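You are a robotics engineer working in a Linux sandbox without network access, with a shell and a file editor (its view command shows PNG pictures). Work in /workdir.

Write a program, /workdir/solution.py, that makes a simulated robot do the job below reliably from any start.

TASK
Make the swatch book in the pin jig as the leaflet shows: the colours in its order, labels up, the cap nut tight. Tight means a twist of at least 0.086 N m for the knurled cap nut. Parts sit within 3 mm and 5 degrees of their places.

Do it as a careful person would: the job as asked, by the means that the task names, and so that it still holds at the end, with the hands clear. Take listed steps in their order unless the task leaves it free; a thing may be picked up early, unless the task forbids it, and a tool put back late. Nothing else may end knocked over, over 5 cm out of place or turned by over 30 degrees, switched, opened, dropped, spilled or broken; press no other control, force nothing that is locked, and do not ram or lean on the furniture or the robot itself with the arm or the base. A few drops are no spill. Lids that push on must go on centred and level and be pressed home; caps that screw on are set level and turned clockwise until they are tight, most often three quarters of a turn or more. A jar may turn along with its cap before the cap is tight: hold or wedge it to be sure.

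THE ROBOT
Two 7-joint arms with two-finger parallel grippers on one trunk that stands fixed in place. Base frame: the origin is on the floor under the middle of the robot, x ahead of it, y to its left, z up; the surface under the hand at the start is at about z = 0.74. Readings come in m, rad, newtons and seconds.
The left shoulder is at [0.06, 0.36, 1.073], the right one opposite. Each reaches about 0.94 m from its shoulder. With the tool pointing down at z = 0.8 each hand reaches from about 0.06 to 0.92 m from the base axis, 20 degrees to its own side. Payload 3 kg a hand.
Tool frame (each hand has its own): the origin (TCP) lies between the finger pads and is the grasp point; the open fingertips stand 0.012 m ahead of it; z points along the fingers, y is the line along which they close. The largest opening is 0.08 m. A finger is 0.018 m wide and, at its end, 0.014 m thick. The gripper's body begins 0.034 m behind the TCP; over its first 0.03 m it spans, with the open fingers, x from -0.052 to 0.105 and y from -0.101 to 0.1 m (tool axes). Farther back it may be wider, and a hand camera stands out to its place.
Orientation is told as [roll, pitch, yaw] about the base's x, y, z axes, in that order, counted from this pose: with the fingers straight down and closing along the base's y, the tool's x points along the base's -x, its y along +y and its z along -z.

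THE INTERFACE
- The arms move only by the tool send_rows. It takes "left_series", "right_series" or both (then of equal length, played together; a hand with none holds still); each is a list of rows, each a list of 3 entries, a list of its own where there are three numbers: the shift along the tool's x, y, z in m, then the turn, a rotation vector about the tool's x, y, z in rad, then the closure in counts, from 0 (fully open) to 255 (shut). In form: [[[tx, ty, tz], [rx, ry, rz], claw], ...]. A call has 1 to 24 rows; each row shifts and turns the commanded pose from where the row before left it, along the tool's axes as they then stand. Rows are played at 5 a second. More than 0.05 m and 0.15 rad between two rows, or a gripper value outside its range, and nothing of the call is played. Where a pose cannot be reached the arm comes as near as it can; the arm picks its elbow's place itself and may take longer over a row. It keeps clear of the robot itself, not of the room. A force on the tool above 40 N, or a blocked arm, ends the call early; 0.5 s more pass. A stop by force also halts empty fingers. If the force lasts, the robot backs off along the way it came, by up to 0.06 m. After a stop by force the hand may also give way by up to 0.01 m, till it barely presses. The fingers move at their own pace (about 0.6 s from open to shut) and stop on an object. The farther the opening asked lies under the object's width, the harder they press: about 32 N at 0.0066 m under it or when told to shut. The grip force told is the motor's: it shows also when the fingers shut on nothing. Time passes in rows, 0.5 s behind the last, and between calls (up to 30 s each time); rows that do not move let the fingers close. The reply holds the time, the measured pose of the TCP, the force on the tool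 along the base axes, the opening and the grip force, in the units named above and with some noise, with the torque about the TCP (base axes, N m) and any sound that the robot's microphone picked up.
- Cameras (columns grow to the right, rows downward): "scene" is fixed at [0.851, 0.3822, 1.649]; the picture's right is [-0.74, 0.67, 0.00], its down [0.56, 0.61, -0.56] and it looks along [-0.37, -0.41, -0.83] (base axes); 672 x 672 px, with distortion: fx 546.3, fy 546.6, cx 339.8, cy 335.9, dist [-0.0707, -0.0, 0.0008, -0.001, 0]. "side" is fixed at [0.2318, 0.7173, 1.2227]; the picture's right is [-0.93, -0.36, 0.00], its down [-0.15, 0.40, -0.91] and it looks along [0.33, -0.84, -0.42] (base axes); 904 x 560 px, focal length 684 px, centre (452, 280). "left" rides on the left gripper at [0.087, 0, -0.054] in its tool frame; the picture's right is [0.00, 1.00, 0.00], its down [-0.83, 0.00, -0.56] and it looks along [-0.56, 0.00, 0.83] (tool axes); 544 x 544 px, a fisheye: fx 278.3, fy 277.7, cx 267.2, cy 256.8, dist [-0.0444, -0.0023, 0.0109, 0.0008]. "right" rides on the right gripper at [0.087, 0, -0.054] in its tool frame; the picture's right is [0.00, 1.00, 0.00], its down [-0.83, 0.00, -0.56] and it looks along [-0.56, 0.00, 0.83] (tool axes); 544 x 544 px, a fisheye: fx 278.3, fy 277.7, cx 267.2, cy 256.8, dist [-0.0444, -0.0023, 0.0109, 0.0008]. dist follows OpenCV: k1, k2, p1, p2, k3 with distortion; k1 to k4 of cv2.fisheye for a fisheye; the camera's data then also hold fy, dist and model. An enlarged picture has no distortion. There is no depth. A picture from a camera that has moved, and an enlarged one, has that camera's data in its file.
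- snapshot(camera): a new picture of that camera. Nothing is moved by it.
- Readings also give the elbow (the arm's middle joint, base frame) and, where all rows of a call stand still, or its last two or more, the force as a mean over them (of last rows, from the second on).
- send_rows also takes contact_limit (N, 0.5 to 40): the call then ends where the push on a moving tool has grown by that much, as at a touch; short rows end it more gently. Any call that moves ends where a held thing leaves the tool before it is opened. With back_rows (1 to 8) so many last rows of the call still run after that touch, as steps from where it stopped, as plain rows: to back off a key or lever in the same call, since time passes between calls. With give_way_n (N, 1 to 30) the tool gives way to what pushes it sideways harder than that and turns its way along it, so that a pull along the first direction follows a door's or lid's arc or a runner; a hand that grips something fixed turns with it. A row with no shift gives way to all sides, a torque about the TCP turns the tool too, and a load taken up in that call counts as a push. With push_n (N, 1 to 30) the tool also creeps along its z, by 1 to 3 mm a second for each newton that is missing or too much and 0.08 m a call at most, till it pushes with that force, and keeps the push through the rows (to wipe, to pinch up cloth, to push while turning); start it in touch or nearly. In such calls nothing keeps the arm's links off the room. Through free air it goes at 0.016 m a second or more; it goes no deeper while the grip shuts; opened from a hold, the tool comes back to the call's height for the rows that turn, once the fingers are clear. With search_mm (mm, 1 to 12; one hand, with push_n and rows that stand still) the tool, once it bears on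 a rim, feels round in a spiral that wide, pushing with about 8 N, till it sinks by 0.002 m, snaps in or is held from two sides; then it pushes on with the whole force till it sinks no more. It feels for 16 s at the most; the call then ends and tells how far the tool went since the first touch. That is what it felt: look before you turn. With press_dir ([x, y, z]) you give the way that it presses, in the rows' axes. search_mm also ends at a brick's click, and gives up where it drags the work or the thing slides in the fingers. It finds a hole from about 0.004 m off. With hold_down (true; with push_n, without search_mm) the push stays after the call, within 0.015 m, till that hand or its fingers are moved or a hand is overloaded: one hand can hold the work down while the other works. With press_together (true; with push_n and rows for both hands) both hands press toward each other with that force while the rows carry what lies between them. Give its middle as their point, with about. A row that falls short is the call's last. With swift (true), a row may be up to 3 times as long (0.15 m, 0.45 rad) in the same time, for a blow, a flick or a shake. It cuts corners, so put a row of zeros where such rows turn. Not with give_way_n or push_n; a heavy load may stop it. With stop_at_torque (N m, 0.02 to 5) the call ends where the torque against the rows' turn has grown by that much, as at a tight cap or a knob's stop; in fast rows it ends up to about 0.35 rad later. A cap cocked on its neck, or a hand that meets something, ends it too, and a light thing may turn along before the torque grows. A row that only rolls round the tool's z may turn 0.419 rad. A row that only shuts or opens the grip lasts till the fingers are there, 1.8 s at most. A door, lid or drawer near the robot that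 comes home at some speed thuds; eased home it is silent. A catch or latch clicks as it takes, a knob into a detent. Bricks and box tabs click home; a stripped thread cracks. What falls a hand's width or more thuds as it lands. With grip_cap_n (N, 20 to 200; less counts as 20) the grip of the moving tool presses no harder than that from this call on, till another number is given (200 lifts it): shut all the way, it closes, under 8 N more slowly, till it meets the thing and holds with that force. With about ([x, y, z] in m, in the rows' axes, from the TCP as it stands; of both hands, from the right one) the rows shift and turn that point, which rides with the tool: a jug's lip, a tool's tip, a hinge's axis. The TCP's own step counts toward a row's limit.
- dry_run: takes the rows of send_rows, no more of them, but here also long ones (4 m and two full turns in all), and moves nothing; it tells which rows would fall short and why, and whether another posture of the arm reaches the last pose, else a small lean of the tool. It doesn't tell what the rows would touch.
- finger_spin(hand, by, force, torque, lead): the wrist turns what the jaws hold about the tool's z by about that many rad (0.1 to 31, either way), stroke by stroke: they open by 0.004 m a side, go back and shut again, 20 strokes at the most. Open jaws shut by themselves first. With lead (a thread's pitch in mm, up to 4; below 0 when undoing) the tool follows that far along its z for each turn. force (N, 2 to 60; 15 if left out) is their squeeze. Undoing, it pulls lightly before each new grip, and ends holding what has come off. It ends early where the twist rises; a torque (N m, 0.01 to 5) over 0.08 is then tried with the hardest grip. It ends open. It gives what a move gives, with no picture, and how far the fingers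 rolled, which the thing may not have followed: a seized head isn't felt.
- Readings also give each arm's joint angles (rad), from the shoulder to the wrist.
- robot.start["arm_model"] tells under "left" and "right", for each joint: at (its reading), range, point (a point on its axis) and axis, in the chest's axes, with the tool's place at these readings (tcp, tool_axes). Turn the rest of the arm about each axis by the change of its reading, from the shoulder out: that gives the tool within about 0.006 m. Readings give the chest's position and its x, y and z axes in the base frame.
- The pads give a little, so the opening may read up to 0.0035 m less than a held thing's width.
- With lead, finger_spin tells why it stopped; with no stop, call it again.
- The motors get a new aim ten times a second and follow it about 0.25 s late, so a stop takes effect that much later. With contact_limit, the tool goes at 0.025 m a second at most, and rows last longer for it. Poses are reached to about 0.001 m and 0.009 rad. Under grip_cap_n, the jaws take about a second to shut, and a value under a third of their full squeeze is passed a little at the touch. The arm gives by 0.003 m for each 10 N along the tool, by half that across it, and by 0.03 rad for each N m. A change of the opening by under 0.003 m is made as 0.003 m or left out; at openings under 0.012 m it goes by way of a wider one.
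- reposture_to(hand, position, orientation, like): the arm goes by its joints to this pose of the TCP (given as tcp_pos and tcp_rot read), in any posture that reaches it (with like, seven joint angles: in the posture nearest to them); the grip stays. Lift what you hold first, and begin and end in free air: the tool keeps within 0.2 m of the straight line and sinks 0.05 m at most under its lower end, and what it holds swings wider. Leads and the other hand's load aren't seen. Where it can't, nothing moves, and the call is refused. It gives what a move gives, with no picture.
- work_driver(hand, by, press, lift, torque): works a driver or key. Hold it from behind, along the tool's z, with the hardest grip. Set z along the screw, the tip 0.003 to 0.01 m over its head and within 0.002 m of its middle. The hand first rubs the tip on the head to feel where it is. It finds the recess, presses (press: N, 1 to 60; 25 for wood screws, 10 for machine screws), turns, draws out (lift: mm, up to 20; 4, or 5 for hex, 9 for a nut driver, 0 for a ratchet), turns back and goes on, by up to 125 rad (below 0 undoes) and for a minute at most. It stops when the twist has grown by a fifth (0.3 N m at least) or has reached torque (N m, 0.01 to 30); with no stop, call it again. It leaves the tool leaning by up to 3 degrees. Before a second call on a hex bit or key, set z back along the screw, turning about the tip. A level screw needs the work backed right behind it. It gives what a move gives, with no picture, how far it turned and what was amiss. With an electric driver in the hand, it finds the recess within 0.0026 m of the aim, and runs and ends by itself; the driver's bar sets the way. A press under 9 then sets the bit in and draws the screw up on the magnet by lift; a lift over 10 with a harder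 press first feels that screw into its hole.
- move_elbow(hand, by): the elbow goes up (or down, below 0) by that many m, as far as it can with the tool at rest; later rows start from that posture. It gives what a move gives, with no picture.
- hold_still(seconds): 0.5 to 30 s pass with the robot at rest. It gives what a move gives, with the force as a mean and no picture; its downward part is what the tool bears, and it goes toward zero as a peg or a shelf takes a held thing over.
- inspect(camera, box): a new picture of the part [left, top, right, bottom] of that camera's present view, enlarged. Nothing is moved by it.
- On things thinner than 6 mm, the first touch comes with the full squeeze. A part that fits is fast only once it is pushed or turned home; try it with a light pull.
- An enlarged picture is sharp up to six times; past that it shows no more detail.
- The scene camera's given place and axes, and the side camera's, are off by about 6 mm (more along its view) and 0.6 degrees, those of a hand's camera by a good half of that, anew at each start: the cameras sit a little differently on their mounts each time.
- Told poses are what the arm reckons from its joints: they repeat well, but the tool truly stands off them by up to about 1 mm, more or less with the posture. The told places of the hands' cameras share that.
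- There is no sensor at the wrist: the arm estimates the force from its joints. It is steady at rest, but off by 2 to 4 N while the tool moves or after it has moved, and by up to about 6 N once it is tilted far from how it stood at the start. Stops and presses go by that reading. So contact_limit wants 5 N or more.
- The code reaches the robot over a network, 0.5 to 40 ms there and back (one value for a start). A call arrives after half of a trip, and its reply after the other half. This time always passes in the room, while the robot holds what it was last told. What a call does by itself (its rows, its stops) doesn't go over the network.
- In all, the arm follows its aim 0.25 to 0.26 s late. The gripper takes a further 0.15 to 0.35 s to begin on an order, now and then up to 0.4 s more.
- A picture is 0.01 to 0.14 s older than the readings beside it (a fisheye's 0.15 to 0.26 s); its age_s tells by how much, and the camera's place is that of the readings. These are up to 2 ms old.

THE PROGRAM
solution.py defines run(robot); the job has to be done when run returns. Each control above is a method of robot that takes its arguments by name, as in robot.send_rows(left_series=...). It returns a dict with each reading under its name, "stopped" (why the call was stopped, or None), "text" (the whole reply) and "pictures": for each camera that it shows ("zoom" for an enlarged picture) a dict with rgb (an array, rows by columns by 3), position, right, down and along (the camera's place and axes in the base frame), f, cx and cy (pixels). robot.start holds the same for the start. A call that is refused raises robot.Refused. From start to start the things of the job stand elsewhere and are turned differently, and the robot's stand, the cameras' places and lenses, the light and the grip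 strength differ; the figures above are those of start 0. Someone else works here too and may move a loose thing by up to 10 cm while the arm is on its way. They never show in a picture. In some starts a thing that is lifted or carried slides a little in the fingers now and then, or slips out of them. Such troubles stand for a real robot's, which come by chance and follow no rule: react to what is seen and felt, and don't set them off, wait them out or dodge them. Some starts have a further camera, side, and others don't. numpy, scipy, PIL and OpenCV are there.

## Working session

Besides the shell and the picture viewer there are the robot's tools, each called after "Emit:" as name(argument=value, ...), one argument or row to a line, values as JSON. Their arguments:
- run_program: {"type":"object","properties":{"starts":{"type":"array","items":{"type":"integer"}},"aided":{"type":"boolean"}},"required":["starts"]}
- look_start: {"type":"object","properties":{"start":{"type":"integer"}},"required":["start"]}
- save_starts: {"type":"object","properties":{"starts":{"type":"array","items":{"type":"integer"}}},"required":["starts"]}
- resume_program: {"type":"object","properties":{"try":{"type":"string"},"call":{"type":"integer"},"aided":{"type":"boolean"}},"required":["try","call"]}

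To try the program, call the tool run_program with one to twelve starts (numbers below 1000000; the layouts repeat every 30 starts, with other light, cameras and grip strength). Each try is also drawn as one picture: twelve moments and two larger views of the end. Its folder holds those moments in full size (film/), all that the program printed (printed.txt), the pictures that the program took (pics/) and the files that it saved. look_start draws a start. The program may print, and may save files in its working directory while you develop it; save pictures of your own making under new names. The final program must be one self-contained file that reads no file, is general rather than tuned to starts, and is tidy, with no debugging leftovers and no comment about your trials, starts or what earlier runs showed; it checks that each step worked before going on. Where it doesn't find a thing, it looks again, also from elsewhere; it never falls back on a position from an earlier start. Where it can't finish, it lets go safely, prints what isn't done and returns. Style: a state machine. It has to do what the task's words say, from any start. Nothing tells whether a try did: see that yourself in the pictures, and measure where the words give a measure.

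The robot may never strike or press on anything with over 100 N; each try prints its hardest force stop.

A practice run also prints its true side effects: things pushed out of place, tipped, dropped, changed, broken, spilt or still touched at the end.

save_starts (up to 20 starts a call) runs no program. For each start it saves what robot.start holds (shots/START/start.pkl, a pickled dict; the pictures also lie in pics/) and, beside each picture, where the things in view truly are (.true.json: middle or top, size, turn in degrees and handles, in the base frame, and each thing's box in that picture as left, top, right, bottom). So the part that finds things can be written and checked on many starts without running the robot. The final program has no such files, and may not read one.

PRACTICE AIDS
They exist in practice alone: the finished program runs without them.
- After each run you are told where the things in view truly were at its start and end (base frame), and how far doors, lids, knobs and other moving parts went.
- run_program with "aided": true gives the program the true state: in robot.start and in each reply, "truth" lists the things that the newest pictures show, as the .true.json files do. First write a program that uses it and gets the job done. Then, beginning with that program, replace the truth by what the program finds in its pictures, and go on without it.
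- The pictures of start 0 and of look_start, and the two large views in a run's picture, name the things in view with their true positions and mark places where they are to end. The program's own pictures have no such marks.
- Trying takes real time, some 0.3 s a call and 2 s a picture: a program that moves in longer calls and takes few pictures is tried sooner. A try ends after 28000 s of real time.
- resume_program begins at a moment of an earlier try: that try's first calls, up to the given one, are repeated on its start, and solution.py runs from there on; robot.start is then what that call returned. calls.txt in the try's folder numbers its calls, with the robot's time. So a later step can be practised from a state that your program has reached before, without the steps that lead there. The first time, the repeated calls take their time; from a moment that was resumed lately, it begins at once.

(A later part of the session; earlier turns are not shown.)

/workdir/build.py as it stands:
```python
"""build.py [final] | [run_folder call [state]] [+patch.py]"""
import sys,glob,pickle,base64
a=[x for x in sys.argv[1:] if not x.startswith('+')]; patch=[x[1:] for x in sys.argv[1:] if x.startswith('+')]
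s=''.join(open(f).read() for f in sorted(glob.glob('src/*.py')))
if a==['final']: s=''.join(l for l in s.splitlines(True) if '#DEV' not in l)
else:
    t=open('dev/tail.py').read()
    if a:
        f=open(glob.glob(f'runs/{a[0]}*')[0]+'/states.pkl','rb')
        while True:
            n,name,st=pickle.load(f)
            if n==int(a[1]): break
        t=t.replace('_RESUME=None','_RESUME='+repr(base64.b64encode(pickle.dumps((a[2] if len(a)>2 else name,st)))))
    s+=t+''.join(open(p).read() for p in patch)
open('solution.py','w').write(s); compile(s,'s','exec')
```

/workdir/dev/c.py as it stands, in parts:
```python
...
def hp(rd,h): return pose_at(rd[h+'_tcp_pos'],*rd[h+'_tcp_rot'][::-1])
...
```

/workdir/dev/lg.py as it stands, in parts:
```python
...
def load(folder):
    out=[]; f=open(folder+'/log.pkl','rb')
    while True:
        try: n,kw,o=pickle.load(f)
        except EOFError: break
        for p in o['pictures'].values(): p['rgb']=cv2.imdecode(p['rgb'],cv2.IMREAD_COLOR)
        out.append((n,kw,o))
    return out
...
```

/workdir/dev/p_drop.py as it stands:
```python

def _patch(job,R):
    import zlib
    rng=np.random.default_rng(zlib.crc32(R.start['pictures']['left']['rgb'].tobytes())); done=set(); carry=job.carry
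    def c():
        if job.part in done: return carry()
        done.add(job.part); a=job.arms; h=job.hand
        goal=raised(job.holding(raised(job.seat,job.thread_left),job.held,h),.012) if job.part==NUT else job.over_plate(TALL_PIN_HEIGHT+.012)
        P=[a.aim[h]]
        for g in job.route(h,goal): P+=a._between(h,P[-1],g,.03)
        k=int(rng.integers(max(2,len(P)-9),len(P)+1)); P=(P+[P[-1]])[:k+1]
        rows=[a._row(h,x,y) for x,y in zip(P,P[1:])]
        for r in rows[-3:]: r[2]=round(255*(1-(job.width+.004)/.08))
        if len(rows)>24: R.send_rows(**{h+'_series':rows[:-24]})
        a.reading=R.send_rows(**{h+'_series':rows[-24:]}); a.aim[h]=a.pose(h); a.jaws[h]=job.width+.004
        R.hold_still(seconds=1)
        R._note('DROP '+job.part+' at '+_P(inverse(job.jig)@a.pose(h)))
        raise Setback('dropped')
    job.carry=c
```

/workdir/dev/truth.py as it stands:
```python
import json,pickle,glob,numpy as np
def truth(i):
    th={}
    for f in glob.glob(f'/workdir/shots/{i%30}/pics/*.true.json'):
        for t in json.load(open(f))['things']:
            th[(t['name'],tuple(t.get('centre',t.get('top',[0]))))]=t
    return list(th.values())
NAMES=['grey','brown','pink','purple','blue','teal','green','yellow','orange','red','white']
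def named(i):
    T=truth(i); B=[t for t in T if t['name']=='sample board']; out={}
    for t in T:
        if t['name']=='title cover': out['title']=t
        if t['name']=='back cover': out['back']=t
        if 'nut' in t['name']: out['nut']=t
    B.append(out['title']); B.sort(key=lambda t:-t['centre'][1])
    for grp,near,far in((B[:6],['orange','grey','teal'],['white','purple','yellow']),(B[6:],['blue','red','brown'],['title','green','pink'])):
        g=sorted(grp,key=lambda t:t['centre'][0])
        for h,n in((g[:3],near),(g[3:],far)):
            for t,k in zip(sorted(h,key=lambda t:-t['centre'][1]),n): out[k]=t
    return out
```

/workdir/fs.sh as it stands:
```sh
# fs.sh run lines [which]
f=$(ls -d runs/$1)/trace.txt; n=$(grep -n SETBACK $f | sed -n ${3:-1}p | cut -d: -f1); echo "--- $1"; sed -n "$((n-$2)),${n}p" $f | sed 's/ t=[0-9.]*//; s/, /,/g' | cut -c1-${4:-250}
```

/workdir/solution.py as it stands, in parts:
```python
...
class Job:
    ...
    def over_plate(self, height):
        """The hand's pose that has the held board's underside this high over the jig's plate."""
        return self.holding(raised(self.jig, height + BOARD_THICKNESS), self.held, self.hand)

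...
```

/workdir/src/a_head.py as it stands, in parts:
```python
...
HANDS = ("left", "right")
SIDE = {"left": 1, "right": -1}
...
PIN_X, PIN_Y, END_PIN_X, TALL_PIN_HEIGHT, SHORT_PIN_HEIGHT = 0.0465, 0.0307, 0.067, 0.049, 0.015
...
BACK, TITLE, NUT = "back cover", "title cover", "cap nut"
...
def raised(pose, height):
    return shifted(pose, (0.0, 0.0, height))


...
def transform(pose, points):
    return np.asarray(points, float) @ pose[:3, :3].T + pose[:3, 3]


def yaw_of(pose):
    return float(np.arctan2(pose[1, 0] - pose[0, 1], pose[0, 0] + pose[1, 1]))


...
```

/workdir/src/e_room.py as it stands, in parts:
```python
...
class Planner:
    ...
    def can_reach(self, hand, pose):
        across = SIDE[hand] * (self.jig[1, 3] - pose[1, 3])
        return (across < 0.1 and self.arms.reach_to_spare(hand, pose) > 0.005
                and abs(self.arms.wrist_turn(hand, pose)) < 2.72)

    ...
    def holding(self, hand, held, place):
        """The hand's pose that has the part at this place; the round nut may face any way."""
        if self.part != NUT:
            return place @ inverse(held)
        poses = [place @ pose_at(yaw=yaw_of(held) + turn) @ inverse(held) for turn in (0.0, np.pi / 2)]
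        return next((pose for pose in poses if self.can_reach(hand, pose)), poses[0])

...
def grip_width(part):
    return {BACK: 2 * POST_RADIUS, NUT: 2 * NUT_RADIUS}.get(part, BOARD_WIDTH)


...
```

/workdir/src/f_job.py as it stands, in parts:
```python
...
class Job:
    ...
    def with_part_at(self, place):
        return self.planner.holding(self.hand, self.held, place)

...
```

```bash
cd /workdir && python -c "
import pickle;d=pickle.load(open('shots/0/start.pkl','rb'));print(d['arm_model']['left']['range'])"; grep -h "push_n" runs/01[5-9]*/trace.txt | awk 'NR%2==0' | sed 's/.*p=/p=/; s/ w=.*q=/ q=/' | cut -c1-110 | sort -t, -k11 | tail -12
```

```text
[[-2.86234, 2.86234], [-1.72788, 1.72788], [-2.86234, 2.86234], [0.10472, 3.03687], [-2.86234, 2.86234], [-0.57596, 3.12414], [-3.64774, 2.07694]]
p=[418.7,144.8,768.6] r=[0.0,-0.002,1.536] q=[1.2,0.4,-0.5,2.6,0.8,0.3,1.5]
p=[545.3,187.2,769.0] r=[0.0,0.002,1.405] q=[0.7,0.5,-0.3,2.3,0.4,0.4,1.5]
p=[705.2,192.7,769.0] r=[0.0,0.0,1.377] q=[0.4,0.8,-0.2,1.7,0.2,0.7,1.5]
p=[555.7,193.7,768.6] r=[-0.002,-0.004,1.462] q=[0.5,0.5,-0.1,2.3,0.2,0.4,1.6]
p=[643.2,144.2,768.8] r=[-0.002,-0.005,1.476] q=[0.5,0.7,-0.1,1.9,0.2,0.5,1.7]
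p=[487.1,140.1,768.8] r=[0.0,0.0,1.497] q=[0.7,0.5,-0.2,2.4,0.3,0.3,1.8]
p=[555.5,192.5,768.6] r=[-0.002,0.0,1.69] q=[0.5,0.5,-0.2,2.3,0.3,0.4,1.8]
p=[712.2,194.6,768.5] r=[-0.001,-0.002,1.667] q=[0.4,0.8,-0.1,1.7,0.1,0.7,1.8]
p=[399.6,189.8,768.4] r=[0.0,0.0,1.496] q=[0.5,0.3,-0.0,2.7,0.1,0.1,1.9]
p=[729.9,139.0,768.9] r=[0.0,-0.005,1.73] q=[0.4,0.9,-0.1,1.5,0.1,0.7,2.0]
```

```bash
cd /workdir && sed -i 's/wrist_turn(hand, pose)) < 2.72/wrist_turn(hand, pose)) < 2.85/' src/e_room.py && python build.py && python - <<'E'
s=open('/workdir/dev/p_drop.py').read()
s=s.replace("raised(job.holding(raised(job.seat,job.thread_left),job.held,h),.012) if job.part==NUT else job.over_plate(TALL_PIN_HEIGHT+.012)","raised(job.with_part_at(raised(job.seat,job.thread_left)),.012) if job.part==NUT else job.with_part_at(raised(job.jig,TALL_PIN_HEIGHT+.0145))").replace("job.width","grip_width(job.part)")
open('/workdir/dev/p_drop.py','w').write(s)
E
```

```text
(no output)
```

Emit:
run_program(
  starts=[37,58,43,39,59,47],
)

```text
start 37: the program ran to its end; ended at 507 s after 327 calls; force stops 0; side effects: none; picture: runs/020_start37/film.png
truly, at the start (base frame, m): back cover middle [0.337, -0.34, 0.776], turned 170.0 degrees; sample board middle [0.368, 0.176, 0.755], turned -88.0 degrees; sample board middle [0.378, -0.361, 0.755], turned -96.0 degrees; sample board middle [0.533, -0.38, 0.755], turned -98.0 degrees; sample board middle [0.524, 0.18, 0.755], turned -87.0 degrees; sample board middle [0.398, -0.198, 0.755], turned -97.0 degrees; sample board middle [0.37, 0.094, 0.755], turned -89.0 degrees; sample board middle [0.543, -0.298, 0.755], turned -96.0 degrees; sample board middle [0.526, 0.098, 0.755], turned -89.0 degrees; sample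 board middle [0.366, 0.257, 0.755], turned -88.0 degrees; sample board middle [0.388, -0.28, 0.755], turned -96.0 degrees; sample board middle [0.522, 0.262, 0.755], turned -89.0 degrees; title cover middle [0.553, -0.217, 0.755], turned -97.0 degrees; knurled cap nut middle [0.649, -0.434, 0.746], turned 12.0 degrees; stitcher flywheel middle [0.44, -0.588, 1.195], turned to -0.0 degrees (shut 0.0, open 360.0); stitcher driver middle [0.334, -0.686, 1.034], slid to -0.0 (shut 0.0, open 0.028)
truly, at the end (base frame, m): back cover middle [0.477, -0.07, 0.777], turned -89.0 degrees; sample board middle [0.478, -0.07, 0.762], turned -89.0 degrees; sample board middle [0.478, -0.07, 0.764], turned -90.0 degrees; sample board middle [0.478, -0.07, 0.766], turned -90.0 degrees; sample board middle [0.477, -0.07, 0.769], turned -90.0 degrees; sample board middle [0.478, -0.07, 0.771], turned -90.0 degrees; sample board middle [0.477, -0.07, 0.774], turned -90.0 degrees; sample board middle [0.477, -0.069, 0.776], turned -89.0 degrees; sample board middle [0.477, -0.07, 0.778], turned -89.0 degrees; sample board middle [0.478, -0.069, 0.781], turned -90.0 degrees; sample board middle [0.477, -0.069, 0.783], turned -90.0 degrees; sample board middle [0.477, -0.069, 0.786], turned -90.0 degrees; title cover middle [0.477, -0.07, 0.788], turned -90.0 degrees; knurled cap nut middle [0.649, -0.434, 0.746], turned 12.0 degrees; back board middle [0.407, 0.38, 0.829], turned -90.0 degrees; punched section middle [0.345, 0.38, 0.829], turned -90.0 degrees
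truly, parts that move: stitcher flywheel turns from 0 (shut) to 360 (open) degrees: -0 at the start, -0 to -0 on the way, -0 at the end; stitcher driver slides from 0 (shut) to 28 (open) mm: -0 at the start, -0 to -0 on the way, -0 at the end
cap nut: the right hand did not get to where it was sent
cap nut: the right hand did not get to where it was sent
cap nut: the right hand did not get to where it was sent
cap nut: the right hand did not get to where it was sent
Not done: cap nut

start 58: the program ran to its end; ended at 695 s after 335 calls; force stops 0; side effects: none; picture: runs/020_start58/film.png
truly, at the start (base frame, m): back cover middle [0.445, 0.007, 0.776], turned 157.0 degrees; sample board middle [0.463, 0.069, 0.755], turned -89.0 degrees; sample board middle [0.448, -0.504, 0.755], turned -88.0 degrees; sample board middle [0.604, -0.501, 0.755], turned -90.0 degrees; sample board middle [0.619, 0.072, 0.755], turned -88.0 degrees; sample board middle [0.445, -0.34, 0.755], turned -89.0 degrees; sample board middle [0.465, -0.013, 0.755], turned -89.0 degrees; sample board middle [0.602, -0.419, 0.755], turned -88.0 degrees; sample board middle [0.621, -0.01, 0.755], turned -90.0 degrees; sample board middle [0.461, 0.151, 0.755], turned -88.0 degrees; sample board middle [0.446, -0.422, 0.755], turned -89.0 degrees; sample board middle [0.617, 0.154, 0.755], turned -90.0 degrees; title cover middle [0.601, -0.337, 0.755], turned -89.0 degrees; knurled cap nut middle [0.515, -0.57, 0.746], turned -84.0 degrees; drying rack middle [0.541, 0.07, 0.747], turned -89.0 degrees; drying rack middle [0.524, -0.42, 0.747], turned -89.0 degrees
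truly, at the end (base frame, m): back cover middle [0.578, -0.17, 0.777], turned -90.0 degrees; sample board middle [0.577, -0.17, 0.762], turned -90.0 degrees; sample board middle [0.578, -0.17, 0.764], turned -90.0 degrees; sample board middle [0.578, -0.17, 0.767], turned -90.0 degrees; sample board middle [0.578, -0.17, 0.769], turned -90.0 degrees; sample board middle [0.578, -0.17, 0.772], turned -90.0 degrees; sample board middle [0.578, -0.17, 0.774], turned -90.0 degrees; sample board middle [0.578, -0.171, 0.776], turned -90.0 degrees; sample board middle [0.578, -0.171, 0.779], turned -90.0 degrees; sample board middle [0.579, -0.171, 0.781], turned -90.0 degrees; sample board middle [0.578, -0.171, 0.784], turned -90.0 degrees; sample board middle [0.579, -0.171, 0.786], turned -90.0 degrees; title cover middle [0.579, -0.171, 0.789], turned -90.0 degrees; knurled cap nut middle [0.626, -0.171, 0.796], turned 87.0 degrees; punched section middle [0.445, 0.28, 0.829], turned -90.0 degrees; back board middle [0.507, 0.28, 0.829], turned -90.0 degrees
The swatch book is done.

start 43: the program ran to its end; ended at 750 s after 367 calls; force stops 0; side effects: none; picture: runs/020_start43/film.png
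truly, at the start (base frame, m): back cover middle [0.548, -0.374, 0.776], turned -90.0 degrees; sample board middle [0.56, 0.151, 0.755], turned -84.0 degrees; sample board middle [0.545, -0.405, 0.755], turned -88.0 degrees; sample board middle [0.701, -0.401, 0.755], turned -90.0 degrees; sample board middle [0.715, 0.168, 0.755], turned -83.0 degrees; sample board middle [0.541, -0.241, 0.755], turned -89.0 degrees; sample board middle [0.569, 0.07, 0.755], turned -84.0 degrees; sample board middle [0.699, -0.319, 0.755], turned -87.0 degrees; sample board middle [0.724, 0.087, 0.755], turned -85.0 degrees; sample board middle [0.551, 0.233, 0.755], turned -83.0 degrees; sample board middle [0.543, -0.322, 0.755], turned -89.0 degrees; sample board middle [0.706, 0.25, 0.755], turned -85.0 degrees; title cover middle [0.697, -0.237, 0.755], turned -88.0 degrees; knurled cap nut middle [0.908, -0.323, 0.746], turned -65.0 degrees; stitcher flywheel middle [0.64, -0.588, 1.195], turned to -0.0 degrees (shut 0.0, open 360.0); drying rack middle [0.638, 0.16, 0.747], turned -84.0 degrees
truly, at the end (base frame, m): back cover middle [0.678, -0.07, 0.777], turned -90.0 degrees; sample board middle [0.677, -0.07, 0.762], turned -90.0 degrees; sample board middle [0.678, -0.07, 0.764], turned -90.0 degrees; sample board middle [0.677, -0.07, 0.767], turned -90.0 degrees; sample board middle [0.677, -0.07, 0.769], turned -90.0 degrees; sample board middle [0.677, -0.07, 0.772], turned -90.0 degrees; sample board middle [0.677, -0.07, 0.774], turned -89.0 degrees; sample board middle [0.677, -0.07, 0.776], turned -90.0 degrees; sample board middle [0.678, -0.07, 0.779], turned -90.0 degrees; sample board middle [0.677, -0.07, 0.781], turned -90.0 degrees; sample board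 middle [0.678, -0.07, 0.784], turned -90.0 degrees; sample board middle [0.677, -0.07, 0.786], turned -90.0 degrees; title cover middle [0.677, -0.07, 0.789], turned -90.0 degrees; knurled cap nut middle [0.726, -0.07, 0.796], turned -105.0 degrees; punched section middle [0.545, 0.38, 0.829], turned -90.0 degrees; back board middle [0.607, 0.38, 0.829], turned -90.0 degrees
truly, parts that move: stitcher flywheel turns from 0 (shut) to 360 (open) degrees: -0 at the start, -0 to -0 on the way, -0 at the end
brown: it caught on the post or a pin
brown: it caught on the post or a pin
The swatch book is done.

start 39: the program ran to its end; ended at 706 s after 338 calls; force stops 0; side effects: none; picture: runs/020_start39/film.png
truly, at the start (base frame, m): back cover middle [0.391, 0.125, 0.776], turned 103.0 degrees; sample board middle [0.416, 0.11, 0.755], turned -92.0 degrees; sample board middle [0.418, -0.432, 0.755], turned -82.0 degrees; sample board middle [0.573, -0.412, 0.755], turned -84.0 degrees; sample board middle [0.572, 0.104, 0.755], turned -91.0 degrees; sample board middle [0.397, -0.269, 0.755], turned -83.0 degrees; sample board middle [0.413, 0.028, 0.755], turned -93.0 degrees; sample board middle [0.562, -0.331, 0.755], turned -82.0 degrees; sample board middle [0.569, 0.022, 0.755], turned -93.0 degrees; sample board middle [0.42, 0.192, 0.755], turned -92.0 degrees; sample board middle [0.408, -0.351, 0.755], turned -82.0 degrees; sample board middle [0.575, 0.186, 0.755], turned -93.0 degrees; title cover middle [0.552, -0.249, 0.755], turned -83.0 degrees; knurled cap nut middle [0.705, -0.243, 0.746], turned -125.0 degrees; punched section middle [0.581, 0.33, 0.829], turned -90.0 degrees; punched section middle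 [0.519, 0.33, 0.829], turned -90.0 degrees
truly, at the end (base frame, m): back cover middle [0.528, -0.12, 0.777], turned -90.0 degrees; sample board middle [0.528, -0.12, 0.762], turned -90.0 degrees; sample board middle [0.528, -0.12, 0.764], turned -90.0 degrees; sample board middle [0.528, -0.12, 0.767], turned -90.0 degrees; sample board middle [0.528, -0.121, 0.769], turned -90.0 degrees; sample board middle [0.528, -0.12, 0.772], turned -90.0 degrees; sample board middle [0.528, -0.12, 0.774], turned -89.0 degrees; sample board middle [0.528, -0.12, 0.776], turned -90.0 degrees; sample board middle [0.528, -0.12, 0.779], turned -90.0 degrees; sample board middle [0.528, -0.12, 0.781], turned -90.0 degrees; sample board middle [0.528, -0.12, 0.784], turned -90.0 degrees; sample board middle [0.528, -0.12, 0.786], turned -90.0 degrees; title cover middle [0.528, -0.12, 0.789], turned -90.0 degrees; knurled cap nut middle [0.577, -0.12, 0.796], turned -135.0 degrees; back board middle [0.457, 0.33, 0.829], turned -90.0 degrees; punched section middle [0.395, 0.33, 0.829], turned -90.0 degrees
truly, parts that move: stitcher flywheel turns from 0 (shut) to 360 (open) degrees: -0 at the start, -0 to -0 on the way, -0 at the end
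The swatch book is done.

start 59: the program ran to its end; ended at 660 s after 359 calls; force stops 0; side effects: none; picture: runs/020_start59/film.png
truly, at the start (base frame, m): back cover middle [0.596, -0.319, 0.776], turned -33.0 degrees; sample board middle [0.577, 0.066, 0.755], turned -89.0 degrees; sample board middle [0.577, -0.399, 0.755], turned -92.0 degrees; sample board middle [0.732, -0.407, 0.755], turned -94.0 degrees; sample board middle [0.733, 0.07, 0.755], turned -88.0 degrees; sample board middle [0.586, -0.234, 0.755], turned -91.0 degrees; sample board middle [0.579, -0.016, 0.755], turned -89.0 degrees; sample board middle [0.737, -0.325, 0.755], turned -92.0 degrees; sample board middle [0.735, -0.012, 0.755], turned -90.0 degrees; sample board middle [0.575, 0.148, 0.755], turned -88.0 degrees; sample board middle [0.581, -0.317, 0.755], turned -92.0 degrees; sample board middle [0.731, 0.152, 0.755], turned -90.0 degrees; title cover middle [0.741, -0.243, 0.755], turned -93.0 degrees; knurled cap nut middle [0.602, -0.5, 0.746], turned -119.0 degrees; punched section middle [0.669, 0.33, 0.829], turned -90.0 degrees; back board middle [0.607, 0.33, 0.829], turned -90.0 degrees
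truly, at the end (base frame, m): back cover middle [0.679, -0.12, 0.777], turned -90.0 degrees; sample board middle [0.679, -0.12, 0.762], turned -91.0 degrees; sample board middle [0.679, -0.12, 0.764], turned -90.0 degrees; sample board middle [0.678, -0.12, 0.766], turned -91.0 degrees; sample board middle [0.678, -0.12, 0.769], turned -90.0 degrees; sample board middle [0.678, -0.121, 0.771], turned -90.0 degrees; sample board middle [0.679, -0.12, 0.774], turned -90.0 degrees; sample board middle [0.679, -0.12, 0.776], turned -90.0 degrees; sample board middle [0.679, -0.12, 0.778], turned -90.0 degrees; sample board middle [0.679, -0.12, 0.781], turned -90.0 degrees; sample board middle [0.678, -0.12, 0.783], turned -90.0 degrees; sample board middle [0.678, -0.12, 0.786], turned -90.0 degrees; title cover middle [0.748, -0.18, 0.747], turned -89.0 degrees; knurled cap nut middle [0.602, -0.5, 0.746], turned -119.0 degrees; punched section middle [0.545, 0.33, 0.829], turned -90.0 degrees; back board middle [0.607, 0.33, 0.829], turned -90.0 degrees
title cover: it slipped out of the fingers
title cover: there is no room to grip it
title cover: it could not be brought within a grip
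title cover: it could not be brought within a grip
Not done: title cover, cap nut

start 47: the program ran to its end; ended at 616 s after 309 calls; force stops 0; side effects: none; picture: runs/020_start47/film.png
truly, at the start (base frame, m): back cover middle [0.535, 0.166, 0.776], turned -30.0 degrees; sample board middle [0.396, 0.156, 0.755], turned -95.0 degrees; sample board middle [0.39, -0.368, 0.755], turned -95.0 degrees; sample board middle [0.545, -0.384, 0.755], turned -97.0 degrees; sample board middle [0.551, 0.143, 0.755], turned -94.0 degrees; sample board middle [0.407, -0.205, 0.755], turned -96.0 degrees; sample board middle [0.389, 0.074, 0.755], turned -95.0 degrees; sample board middle [0.554, -0.302, 0.755], turned -95.0 degrees; sample board middle [0.545, 0.062, 0.755], turned -96.0 degrees; sample board middle [0.403, 0.238, 0.755], turned -94.0 degrees; sample board middle [0.399, -0.286, 0.755], turned -95.0 degrees; sample board middle [0.558, 0.225, 0.755], turned -96.0 degrees; title cover middle [0.562, -0.221, 0.755], turned -96.0 degrees; knurled cap nut middle [0.414, -0.486, 0.746], turned -37.0 degrees; drying rack middle [0.476, -0.294, 0.747], turned -96.0 degrees; punched section middle [0.581, 0.38, 0.829], turned -90.0 degrees
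truly, at the end (base frame, m): back cover middle [0.527, -0.07, 0.777], turned -90.0 degrees; sample board middle [0.527, -0.07, 0.762], turned -90.0 degrees; sample board middle [0.527, -0.07, 0.764], turned -90.0 degrees; sample board middle [0.527, -0.07, 0.767], turned -90.0 degrees; sample board middle [0.528, -0.07, 0.769], turned -90.0 degrees; sample board middle [0.527, -0.07, 0.772], turned -90.0 degrees; sample board middle [0.528, -0.07, 0.774], turned -90.0 degrees; sample board middle [0.527, -0.07, 0.776], turned -90.0 degrees; sample board middle [0.527, -0.07, 0.779], turned -90.0 degrees; sample board middle [0.528, -0.07, 0.781], turned -90.0 degrees; sample board middle [0.527, -0.07, 0.784], turned -90.0 degrees; sample board middle [0.528, -0.07, 0.786], turned -90.0 degrees; title cover middle [0.528, -0.07, 0.789], turned -90.0 degrees; knurled cap nut middle [0.576, -0.07, 0.796], turned 126.0 degrees; back board middle [0.457, 0.38, 0.829], turned -90.0 degrees; punched section middle [0.395, 0.38, 0.829], turned -90.0 degrees
The swatch book is done.
```

```bash
cd /workdir && python dev/ev.py 020; sh fs.sh 020_start37 14 1 260; sh fs.sh 020_start43 12 1 220
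```

```text
37 305:SB cap/approach:the right hand did not get to where it | 312:SB cap/approach:the right hand did not get to where it | 319:SB cap/approach:the right hand did not get to where it | 326:SB cap/approach:the right hand did not get to where it
39 
43 30:odd back z760.5 [-4.2,1.4,-0.0] s0.81 | 86:SB brown/lower:it caught on the post or a pin | 92:SB brown/lower:it caught on the post or a pin
47 126:held blue [-19.7,0.7,-12.7] [0.7,-11.5,-0.0] s0.97
58 
59 268:SLIP [699.1,-126.7,821.4] | 268:SB title/align:it slipped out of the fingers | 272:odd title z765.0 [19.6,4.7,-1.9] s0.90 | 274:odd title z753.0 [22.8,-0.3,-0.5] s0.95 | 276:odd title z753.3 [23.6,-0.0,-0.5] s0.92 | 276:SB title/approach:there is no room to grip it | 280:odd title z763.2 [18.7,4.5,-1.8] s0.92 | 282:odd title z753.0 [22.8,-0.5,-0.6] s0.97 | 289:odd title z748.5 [10.3,0.8,-2.2] s0.96 | 297:odd title z748.0 [11.3,-0.1,-0.7] s0.98 | 299:odd title z748.4 [12.1,1.1,-0.1] s0.92 | 307:odd title z748.1 [12.0,-0.0,-0.3] s0.95 | 314:odd title z747.8 [12.0,-0.0,0.1] s0.98 | 316:odd title z748.2 [12.6,-0.4,-0.2] s0.95 | 323:odd title z757.7 [5.5,13.1,-3.9] s0.61 | 323:odd title z747.5 [12.3,-0.5,-0.2] s0.89 | 323:SB title/approach:it could not be brought within a grip | 327:odd title z757.4 [9.1,3.0,-1.1] s0.94 | 329:odd title z748.5 [11.6,0.1,-0.2] s0.96 | 336:odd title z747.9 [12.0,-0.1,0.1] s0.97 | 338:odd title z748.1 [12.8,-0.0,0.1] s0.92 | 345:odd title z748.3 [12.0,0.0,-0.1] s0.97 | 347:odd title z728.8 [2.6,-5.1,3.7] s0.82 | 349:odd title z748.2 [11.1,0.0,-0.2] s0.92 | 351:odd title z747.9 [14.1,-0.1,0.1] s0.98 | 358:odd title z748.5 [11.9,-0.1,0.4] s0.95 | 358:SB title/approach:it could not be brought within a grip
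--- 020_start37
300 send r  p=[475.9,-72.7,813.9] r=[0.031,0.002,0.0] w=0.0664 g=0.1 F=[0.0,0.6,-1.2] q=[-0.4,0.6,0.9,2.3,-0.9,0.6,1.2]
  # == check_board ['title cover']
301 send r  p=[496.4,-71.3,841.6] r=[0.0,0.006,0.0] w=0.0664 g=0.1 F=[-0.6,0.1,0.0] q=[-0.4,0.6,1.0,2.3,-0.8,0.7,1.1]
302 snap r 
  # fit_outline jig d=[-0.1,0.1,0.2] rpy[-0.0,-0.0,0.0] s=0.79
  # check [-0.5,0.3,0.4] rpy[-0.1,0.1,0.1] 0.84
  # == next_part ['cap nut']
  # == search ['cap nut']
303 send r  p=[425.9,-341.2,968.0] r=[0.0,0.004,0.002] w=0.0664 g=0.0 F=[-0.1,1.1,0.0] q=[-2.0,0.8,2.1,2.7,-0.8,1.0,0.7]
304 snap r 
  # find_nuts [[645.7,-434.5,745.5],[430.7,-64.8,745.5],[547.9,-64.2,745.5]]
  # == approach ['cap nut']
  # plan [168.0,-363.4,-8.0] rpy[0.0,0.0,-0.0] right [0.0,0.0,13.5] rpy[0.0,0.0,0.0] 0.0 None
305 send r  p=[616.5,-406.6,845.9] r=[-0.002,0.0,0.003] w=0.0314 g=0.1 F=[-1.2,1.0,0.0] q=[-1.0,0.6,0.9,2.1,-0.8,0.7,0.4] !! ['the right forearm leant on something,up to 24 N','stops so far: 1','stopped in row 12 (right hand): the arm was blocked (forearm on s
  # SETBACK the right hand did not get to where it was sent
--- 020_start43
  # fit_held_board [-19.4,0.2,-4.6] rpy[-0.0,0.1,0.3] s=1.00
  # == lower ['brown']
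78 send r  p=[695.9,-70.8,806.7] r=[0.0,0.002,0.0] w=0.0515 g=17.4 F=[1.1,1.0,0.4] q=[0.2,0.8,0.2,1.6,-0.3,0.8,0.6]
79 send r  p=[696.0,-70.8,806.9] r=[0.0,0.002,0.0] w=0.0515 g=17.6 F=[1.1,1.0,0.3] q=[0.2,0.8,0.2,1.6,-0.3,0.8,0.6]
80 send r  p=[696.5,-71.5,806.6] r=[0.0,0.002,0.0] w=0.0515 g=17.2 F=[0.8,1.7,0.4] q=[0.2,0.8,0.2,1.6,-0.3,0.8,0.6]
81 send r  p=[696.4,-71.8,807.5] r=[0.0,0.002,0.0] w=0.0515 g=17.4 F=[0.0,1.5,-0.9] q=[0.2,0.8,0.2,1.6,-0.2,0.8,0.6]
82 send r  p=[697.4,-71.2,807.7] r=[0.0,0.002,0.0] w=0.0515 g=16.7 F=[-0.1,0.6,-1.0] q=[0.2,0.8,0.2,1.6,-0.2,0.8,0.6]
83 send r  p=[696.8,-70.3,806.5] r=[0.0,0.002,0.0] w=0.0515 g=17.2 F=[0.6,1.1,-0.3] q=[0.2,0.8,0.2,1.6,-0.3,0.8,0.6]
84 send r  p=[696.4,-71.8,807.6] r=[0.0,0.002,0.0] w=0.0515 g=17.6 F=[0.9,0.8,-1.8] q=[0.2,0.8,0.2,1.6,-0.2,0.8,0.6]
85 send r {'contact_limit': 8} p=[697.4,-71.3,803.1] r=[0.002,-0.007,0.0] w=0.0515 g=17.4 F=[-0.7,1.8,4.1] q=[0.2,0.8,0.2,1.6,-0.3,0.8,0.6]
86 snap r 
  # fit_held_board [-19.4,0.2,-5.1] rpy[0.1,-1.5,0.4] s=0.98
  # SETBACK it caught on the post or a pin
```

```bash
cd /workdir && n=$(grep -n SETBACK runs/020_start59/trace.txt | head -1 | cut -d: -f1); sed -n "$((n-3)),\$p" runs/020_start59/trace.txt | grep -E "# (plan|SETB|find_boards [a-z]|== drag)|push_n" | sed 's/ t=[0-9.]*//; s/, /,/g; s/ c=.*//; s/ w=.*F=/ F=/; s/ q=.*//; s/.press_dir.:\[[^]]*\]//' | cut -c1-200 | head -50
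```

```text
  # SETBACK it slipped out of the fingers
  # find_boards title cover [705.2,-175.4,765.0] rpy[19.6,4.7,-1.9] s=0.90
  # plan [27.6,-54.8,17.0] rpy[19.6,4.7,-1.7] right [52.0,0.0,7.0] rpy[0.0,0.0,0.0] 1.9 None
  # find_boards title cover [710.5,-179.3,753.0] rpy[22.8,-0.3,-0.5] s=0.95
  # plan [32.9,-58.6,5.0] rpy[22.8,-0.3,-0.4] right [0.1,13.8,13.8] rpy[0.4,22.8,90.1] 1.7 [ 0.032 -0.     0.   ]
  # find_boards title cover [711.3,-179.5,753.3] rpy[23.6,-0.0,-0.5] s=0.92
  # plan [33.7,-58.8,5.3] rpy[23.6,-0.0,-0.4] NONE
  # SETBACK there is no room to grip it
  # find_boards title cover [706.3,-175.9,763.2] rpy[18.7,4.5,-1.8] s=0.92
  # plan [28.7,-55.2,15.2] rpy[18.7,4.5,-1.7] right [52.0,0.0,7.0] rpy[0.0,-4.0,0.0] 2.3 None
  # find_boards title cover [710.6,-179.3,753.0] rpy[22.8,-0.5,-0.6] s=0.97
  # plan [33.0,-58.6,5.0] rpy[22.8,-0.5,-0.4] right [0.1,13.8,13.8] rpy[0.5,22.8,90.1] 1.7 [ 0.032 -0.     0.   ]
  # == drag ['title cover']
285 send r {'push_n': 7,'press_dir': [0.0004999999782646359,-4.505151817784534e-08,0.9999998750000024]} p=[710.7,-171.4,762.9] r=[0.0,-0.002,1.563] F=[-3.7,0.1,6.8]
286 send r {'push_n': 7,'press_dir': [0.0004999999782646359,-4.505151817784534e-08,0.9999998750000024]} p=[742.8,-171.6,762.7] r=[0.0,-0.003,1.563] F=[-1.7,2.3,7.3]
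  # plan [65.0,-58.8,9.1] rpy[13.3,8.2,-0.3] right [19.0,0.0,7.0] rpy[0.0,-8.0,0.0] 1.3 None
  # find_boards title cover [740.4,-181.5,748.5] rpy[10.3,0.8,-2.2] s=0.96
  # plan [62.8,-60.8,0.5] rpy[10.3,0.8,-2.0] right [-0.2,-12.3,14.8] rpy[-0.8,10.3,89.9] 3.4 [ 0.024 -0.001  0.   ]
  # == drag ['title cover']
292 send r {'push_n': 7,'press_dir': [-0.0007494383362825745,-0.0005008410726294425,0.999999593750116]} p=[739.8,-196.8,759.3] r=[0.002,0.002,1.53] F=[-1.8,0.3,5.8]
293 send r {'push_n': 7,'press_dir': [-0.0007494383362825745,-0.0005008410726294425,0.999999593750116]} p=[764.0,-197.3,759.0] r=[0.004,0.002,1.53] F=[-2.7,1.6,5.7]
  # plan [86.8,-61.6,5.5] rpy[-7.1,0.5,-2.0] right [19.0,0.0,7.0] rpy[0.0,0.0,0.0] 1.5 None
  # find_boards title cover [751.5,-181.1,748.0] rpy[11.3,-0.1,-0.7] s=0.98
  # plan [73.9,-60.3,-0.0] rpy[11.3,-0.1,-0.5] right [0.0,2.9,14.7] rpy[0.1,11.3,90.0] 3.7 [-0.024  0.     0.   ]
  # find_boards title cover [752.1,-181.7,748.4] rpy[12.1,1.1,-0.1] s=0.92
  # plan [74.5,-60.9,0.4] rpy[12.1,1.1,0.1] right [-0.3,3.2,14.7] rpy[-1.1,12.1,89.9] 3.7 [-0.024  0.     0.   ]
  # == drag ['title cover']
302 send r {'push_n': 7,'press_dir': [0.0004999999459881643,-2.7322439375580857e-07,0.9999998749999821]} p=[753.0,-181.3,762.0] r=[0.0,-0.003,1.569] F=[-1.4,1.4,7.3]
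303 send r {'push_n': 7,'press_dir': [0.0004999999459881643,-2.7322439375580857e-07,0.9999998749999821]} p=[730.4,-182.0,762.0] r=[-0.004,-0.004,1.567] F=[4.0,0.3,6.9]
  # plan [50.5,-60.9,5.7] rpy[-7.1,0.5,0.0] right [52.0,0.0,7.0] rpy[0.0,0.0,0.0] 3.0 None
  # find_boards title cover [737.7,-181.0,748.1] rpy[12.0,-0.0,-0.3] s=0.95
  # plan [60.1,-60.2,0.1] rpy[12.0,-0.0,-0.2] right [0.0,-11.9,14.7] rpy[-0.0,-12.0,-90.0] 3.7 [ 0.024 -0.     0.   ]
  # == drag ['title cover']
310 send r {'push_n': 7,'press_dir': [0.000502080098639534,0.0009989578184026518,0.9999993749992305]} p=[738.3,-195.6,759.4] r=[0.0,0.002,-1.571] F=[-0.3,2.4,6.9]
311 send r {'push_n': 7,'press_dir': [0.000502080098639534,0.0009989578184026518,0.9999993749992305]} p=[762.4,-196.2,758.9] r=[-0.002,0.0,-1.571] F=[-3.0,2.7,5.5]
  # plan [84.1,-60.3,5.5] rpy[-7.1,0.4,-0.1] right [19.0,0.0,7.0] rpy[0.0,0.0,0.0] 1.5 None
  # find_boards title cover [744.8,-181.1,747.8] rpy[12.0,-0.0,0.1] s=0.98
  # plan [67.2,-60.4,-0.2] rpy[12.0,-0.0,0.3] right [0.0,3.1,14.7] rpy[0.0,12.0,90.0] 4.0 [0.016 0.    0.   ]
  # find_boards title cover [744.7,-181.6,748.2] rpy[12.6,-0.4,-0.2] s=0.95
  # plan [67.1,-60.8,0.2] rpy[12.6,-0.4,-0.0] right [0.1,3.3,14.6] rpy[0.4,12.6,90.0] 4.2 [-0.024  0.     0.   ]
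  # == drag ['title cover']
319 send r {'push_n': 7,'press_dir': [0.0004999996933986843,-8.018588803698659e-07,0.9999998749998247]} p=[745.2,-182.1,761.9] r=[0.0,-0.003,1.572] F=[-1.3,1.8,5.7]
320 send r {'push_n': 7,'press_dir': [0.0004999996933986843,-8.018588803698659e-07,0.9999998749998247]} p=[722.2,-182.1,762.0] r=[-0.002,-0.003,1.571] F=[1.9,1.8,6.8]
  # plan [43.1,-60.8,5.7] rpy[-7.6,0.0,-0.0] right [52.0,0.0,7.0] rpy[0.0,11.5,0.0] 4.4 None
  # find_boards title cover [736.4,-177.3,757.7] rpy[5.5,13.1,-3.9] s=0.61
  # find_boards title cover [731.7,-181.1,747.5] rpy[12.3,-0.5,-0.2] s=0.89
  # SETBACK it could not be brought within a grip
  # find_boards title cover [725.8,-178.5,757.4] rpy[9.1,3.0,-1.1] s=0.94
  # plan [48.2,-57.8,9.4] rpy[9.1,3.0,-0.9] right [35.0,0.0,5.0] rpy[0.0,0.0,0.0] 1.3 None
  # find_boards title cover [731.8,-180.7,748.5] rpy[11.6,0.1,-0.2] s=0.96
```

```bash
cd /workdir && cat dev/lg.py; grep -h "leant" runs/0[12]*/trace.txt | cut -c1-30,130-420 | head -5; cat > dev/elb.py <<'E'
from c import *
for d in sorted(glob.glob('runs/'+sys.argv[1]+'*')):
    L=[o for n,k,o in load(d) if 'right_elbow' in o]; s=''
    for h in HANDS:
        E=np.array([o[h+'_elbow'] for o in L]); Q=np.array([o[h+'_joint angles'] for o in L]); T=np.array([o[h+'_tcp_pos'] for o in L])
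        S=np.array([.06,.36*SIDE[h],1.073]); W=T+(0,0,.207)-S; W/=np.linalg.norm(W,axis=1,keepdims=True)
        lat=np.cross((0,0,1),W); lat/=np.linalg.norm(lat,axis=1,keepdims=True); up=np.cross(W,lat)
        sw=np.degrees(np.arctan2(((E-S)*lat).sum(1),((E-S)*up).sum(1)))*SIDE[h]
        k=np.argmax(SIDE[h]*E[:,1]); s+=f" {h[0]} out {E[k]} swivel {sw.min():.0f}..{sw.max():.0f} {np.int32(sw[::len(sw)//8])}"
    print(d[5:],s)
E
python dev/elb.py 020
```

```text
import pickle,cv2,numpy as np,glob
def load(folder):
    out=[]; f=open(folder+'/log.pkl','rb')
    while True:
        try: n,kw,o=pickle.load(f)
        except EOFError: break
        for p in o['pictures'].values(): p['rgb']=cv2.imdecode(p['rgb'],cv2.IMREAD_COLOR)
        out.append((n,kw,o))
    return out
def shots(folder):
    """list of (index, hand, picture, last reading)"""
    res=[]; rd=None
    for i,(n,kw,o) in enumerate(load(folder)):
        if 'left_tcp_pos' in o: rd=o
        if n in('snapshot','inspect'): res.append((i,kw['camera'],list(o['pictures'].values())[0],rd))
    return res
305 send r  t=468.4 p=[616.5,- !! ['the right forearm leant on something, up to 24 N', 'stops so far: 1', 'stopped in row 12 (right hand): the arm was blocked (forearm on something outside); the commanded pose is now the measured one']
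312 send r  t=480.1 p=[633.5,-4] !! ['the right forearm leant on something, up to 27 N', 'stops so far: 2', 'stopped in row 11 (right hand): the arm was blocked (forearm on something outside); the commanded pose is now the measured one']
313 send r  t=481.2 p=[633.5,-!! ['the right forearm leant on something, up to 14 N', 'stops so far: 2']
314 send r  t=482.3 p=[633.2,-!! ['the right forearm leant on something, up to 13 N', 'stops so far: 2']
319 send r  t=491.9 p=[629.0,-] !! ['the right forearm leant on something, up to 31 N', 'stops so far: 3', 'stopped in row 11 (right hand): the arm was blocked (forearm on something outside); the commanded pose is now the measured one']
020_start37  l out [0.151 0.652 1.189] swivel -28..70 [  0  -6  -6  -2  -2 -26  69 -15  21] r out [-0.028 -0.584  1.294] swivel -38..45 [  0 -36  15 -16 -26  42  29  44  33]
020_start39  l out [0.079 0.428 1.392] swivel -20..25 [  0 -10   8 -13   9 -13  12   8   8] r out [ 0.236 -0.406  1.344] swivel -22..20 [ 0 -4  7  0  2  4  0 -2  8]
020_start43  l out [0.035 0.374 1.398] swivel -8..24 [ 1  5 -2  4  7  6  0 -1 -1] r out [ 0.376 -0.433  1.113] swivel -28..73 [ 0 -5  6 -2  0  2  1  1  4]
020_start47  l out [0.038 0.39  1.398] swivel -8..24 [ 0  5 -7 -5 15 12  3  0  0] r out [ 0.281 -0.413  1.308] swivel -63..22 [ -2  -5   8   3  -5  -3  11   7 -46]
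020_start58  l out [0.075 0.363 1.399] swivel -7..22 [ 1 -2  1  1  1  0 -4  0] r out [ 0.303 -0.431  1.28 ] swivel -15..20 [-1 -2  4  1 -2  5  8 -4]
020_start59  l out [0.052 0.367 1.399] swivel -4..26 [ 2  9 -2 -1 -1  3  0  0  0] r out [ 0.354 -0.398  1.21 ] swivel -15..26 [ -1  -1   8   7   3   3  -1 -14 -14]
```

View /workdir/runs/020_start37/film.png

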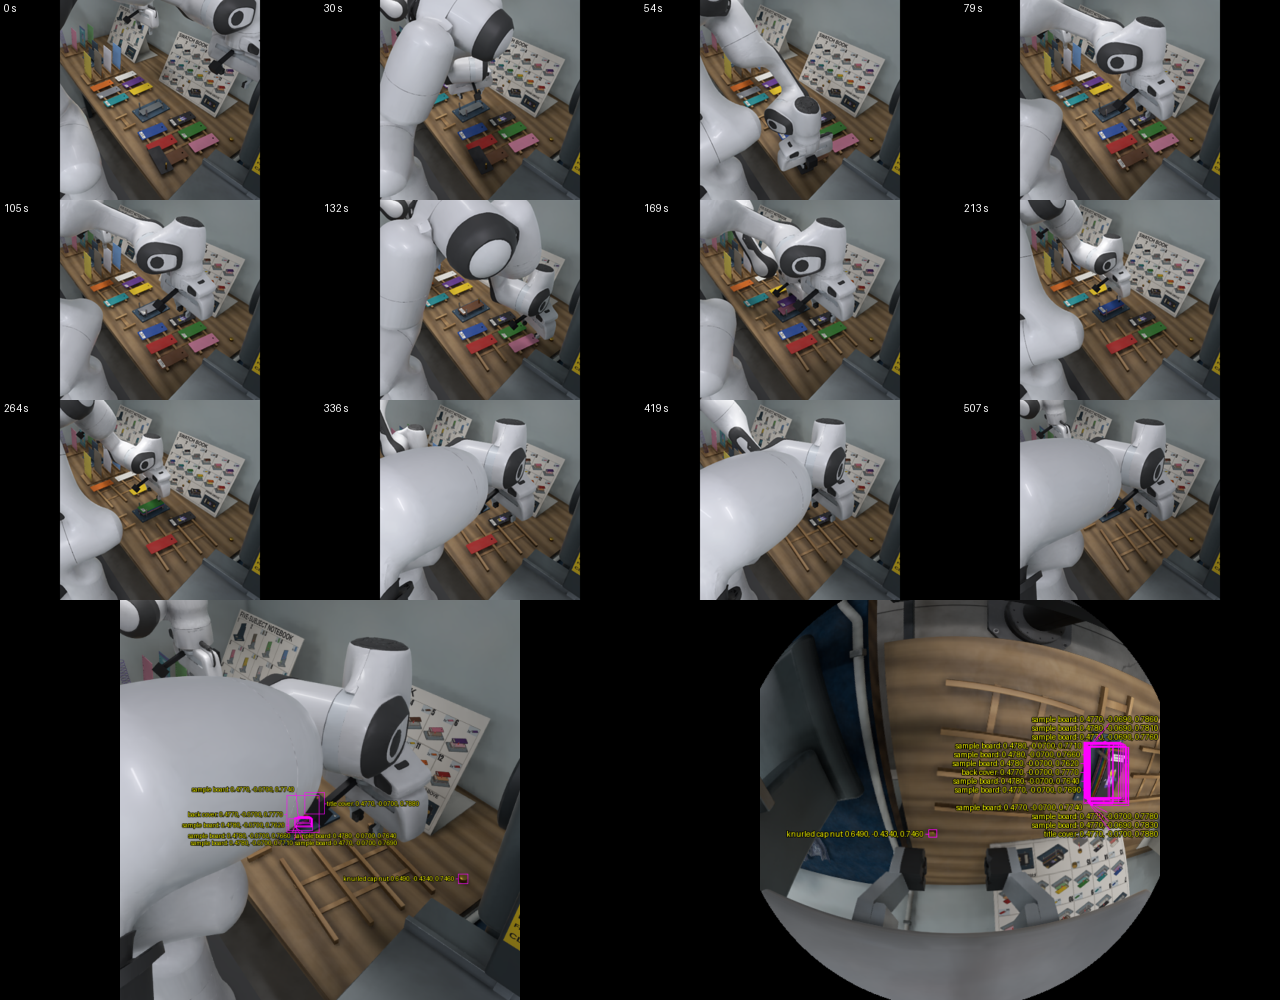

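```bash
cd /workdir && cat > dev/elb2.py <<'E'
from c import *
for a in sys.argv[1:]:
  d,h=a.split(':'); last=0; print(a)
  for i,(n,k,o) in enumerate(load('runs/'+d)):
    if 'right_elbow' not in o: continue
    E=np.array(o[h+'_elbow']); P=hp(o,h)
    S=np.array([.06,.36*SIDE[h],1.073]); W=transform(P,(0,0,.207))-S; W/=np.linalg.norm(W)
    lat=np.cross((0,0,1),W); lat/=np.linalg.norm(lat); up=np.cross(W,lat)
    sw=np.degrees(np.arctan2((E-S)@lat,(E-S)@up))*SIDE[h]
    if abs(sw-last)>19: print(i,n[:4],f'{last:.0f}>{sw:.0f}',pp,P[:3,3],f'y{yaw_of(P):.1f}',np.round(o[h+'_joint angles'],1),E)
    last=sw; pp=P[:3,3]
E
python dev/elb2.py 020_start37:right 020_start37:left 020_start43:right 020_start47:right | tr -s ' '; python dev/elb.py 018 | cut -c1-250 | tr -s ' '
```

```text
020_start37:right
23 send 18>-14 [ 0.497 -0.072 0.843] [ 0.427 -0.321 0.968] y0.0 [-0.4 -0.5 0.6 2.8 0.3 0.8 -0.2] [ 0.01 -0.287 1.388]
69 send -27>-4 [ 0.398 -0.381 1.009] [ 0.398 -0.366 0.832] y-0.1 [-1.3 -0.1 1.3 2.9 0.2 0.2 -0. ] [ 0.136 -0.335 1.39 ]
102 send 20>-16 [ 0.497 -0.071 0.842] [ 0.398 -0.381 1.007] y0.0 [-0.5 -0.6 0.5 2.8 0.3 1. -0.3] [-0.035 -0.265 1.371]
145 send -17>36 [ 0.497 -0.071 0.843] [ 0.397 -0.382 1.007] y0.0 [-2.4 0.8 2.3 2.8 -0.7 1.1 0.5] [-0.04 -0.544 1.324]
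163 send 36>-24 [ 0.397 -0.382 1.007] [ 0.563 -0.302 0.831] y-0.1 [-2.1 -0.5 2.3 2.3 0.7 0.6 -0.3] [ 0.216 -0.222 1.324]
179 send -23>43 [ 0.496 -0.071 0.843] [ 0.398 -0.382 1.008] y0.0 [-2.3 0.9 2.2 2.7 -0.8 1.2 0.5] [-0.031 -0.576 1.301]
236 send 43>13 [ 0.398 -0.382 1.008] [ 0.389 -0.282 0.832] y-0.1 [-1.5 0.2 1.6 2.9 -0.6 0.3 0.8] [ 0.147 -0.414 1.383]
020_start37:left
200 send 7>-23 [ 0.497 -0.07 0.843] [0.365 0.269 0.844] y1.6 [ 2.3 0.4 -1.7 2.9 0.5 0.4 1.7] [0.053 0.224 1.37 ]
209 send -7>22 [0.386 0.203 0.829] [0.37 0.207 0.84 ] y-1.5 [ 1.8 -0.3 -1.6 2.8 -0.9 0.4 -0.5] [0.168 0.44 1.371]
216 send 27>6 [0.37 0.181 0.797] [0.369 0.196 0.829] y0.0 [ 2.2 -0.1 -1.8 2.9 -0.3 0.3 0.7] [0.152 0.348 1.386]
222 send 27>65 [0.37 0.207 0.779] [ 0.479 -0.07 0.816] y-0.0 [ 2.9 -1.2 -1.9 1.9 -1.3 1.1 1.5] [0.374 0.371 1.164]
253 send 70>-20 [0.398 0.241 1.008] [0.522 0.248 0.84 ] y1.6 [ 1.2 0.4 -0.9 2.4 0.6 0.5 1.4] [0.181 0.228 1.346]
282 send -16>22 [ 0.496 -0.069 0.843] [0.398 0.241 1.007] y-0.0 [ 1. -0.6 -0.7 2.7 -0.4 1. 0.7] [0.029 0.5 1.367]
020_start43:right
17 send 6>27 [ 0.676 -0.067 0.848] [ 0.676 -0.068 0.848] y1.3 [-0.1 0.8 0.6 1.7 -0.5 0.8 -0.6] [ 0.334 -0.343 1.251]
49 send 17>-5 [ 0.697 -0.07 0.843] [ 0.45 -0.381 1.009] y0.0 [-0.3 -0.4 0.2 2.7 0.1 0.9 -0.2] [ 0.017 -0.329 1.395]
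337 send 9>46 [ 0.705 -0.32 0.873] [ 0.898 -0.325 0.826] y-2.6 [-0.4 1.2 0.7 1.1 -0.6 0.6 -3.5] [ 0.376 -0.433 1.113]
344 send 52>-11 [ 0.904 -0.325 0.776] [ 0.725 -0.066 0.824] y1.6 [ 0.7 1. -0.2 1.1 -0.2 1.2 -1. ] [ 0.32 -0.184 1.164]
359 fing -17>4 [ 0.726 -0.07 0.807] [ 0.726 -0.07 0.805] y0.7 [ 0.3 0.9 0.1 1.4 -0.1 0.8 -0.2] [ 0.337 -0.252 1.207]
360 fing 4>-15 [ 0.726 -0.07 0.805] [ 0.726 -0.07 0.803] y-1.6 [ 0.6 0.9 -0.3 1.4 0.3 0.9 1.8] [ 0.317 -0.203 1.2 ]
361 fing -15>20 [ 0.726 -0.07 0.803] [ 0.727 -0.071 0.803] y2.0 [ 0.1 0.9 0.4 1.4 -0.4 0.9 -1.4] [ 0.355 -0.291 1.195]
020_start47:right
301 fing -25>-47 [ 0.576 -0.069 0.808] [ 0.575 -0.07 0.805] y0.7 [-1.7 -0.9 2.2 2. 1.1 0.9 -0.8] [ 0.162 -0.091 1.227]
018_start39 l out [0.08 0.429 1.392] swivel -19..25 [ 0 -8 -10 8 9 9 -14 12 12] r out [ 0.236 -0.403 1.344] swivel -11..20 [ 0 -4 -4 6 3 0 6 0 2]
018_start43 l out [0.035 0.373 1.398] swivel -7..25 [ 1 5 -1 7 8 6 0 9 -1] r out [ 0.279 -0.414 1.309] swivel -6..29 [ 0 -5 13 -2 0 2 2 3 0]
018_start44 l out [0.055 0.374 1.399] swivel -7..22 [ 0 -1 0 0 0 -6 -6 0 0] r out [ 0.259 -0.435 1.321] swivel -13..23 [ 0 10 5 1 1 3 4 2 9]
018_start46 l out [0.034 0.365 1.399] swivel -5..22 [ 2 6 -2 -1 -5 13 5 0 0] r out [ 0.013 -0.407 1.393] swivel -18..28 [ 0 2 0 1 0 5 8 -5 3]
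018_start47 l out [0.04 0.395 1.397] swivel -8..25 [ 0 19 -7 -5 -6 -2 4 1 0] r out [ 0.016 -0.533 1.347] swivel -30..33 [ -2 -5 12 17 11 -2 -1 -14 -21]
018_start51 l out [0.041 0.391 1.398] swivel -10..25 [ 1 1 1 2 2 -10 -9 1 0] r out [ 0.33 -0.39 1.254] swivel -14..25 [-1 -3 9 8 7 -1 0 5 10]
018_start52 l out [0.049 0.361 1.399] swivel -10..27 [-2 5 -4 -3 -5 16 4 0 0] r out [ 0.345 -0.414 1.222] swivel -19..27 [ 0 -3 6 0 5 0 2 4 12]
018_start59 l out [0.045 0.348 1.399] swivel -4..26 [ 2 5 -3 -3 -3 -3 -3 -3 -3 -3] r out [ 0.286 -0.392 1.306] swivel -6..26 [-1 2 25 11 13 13 12 12 9 -6]
```

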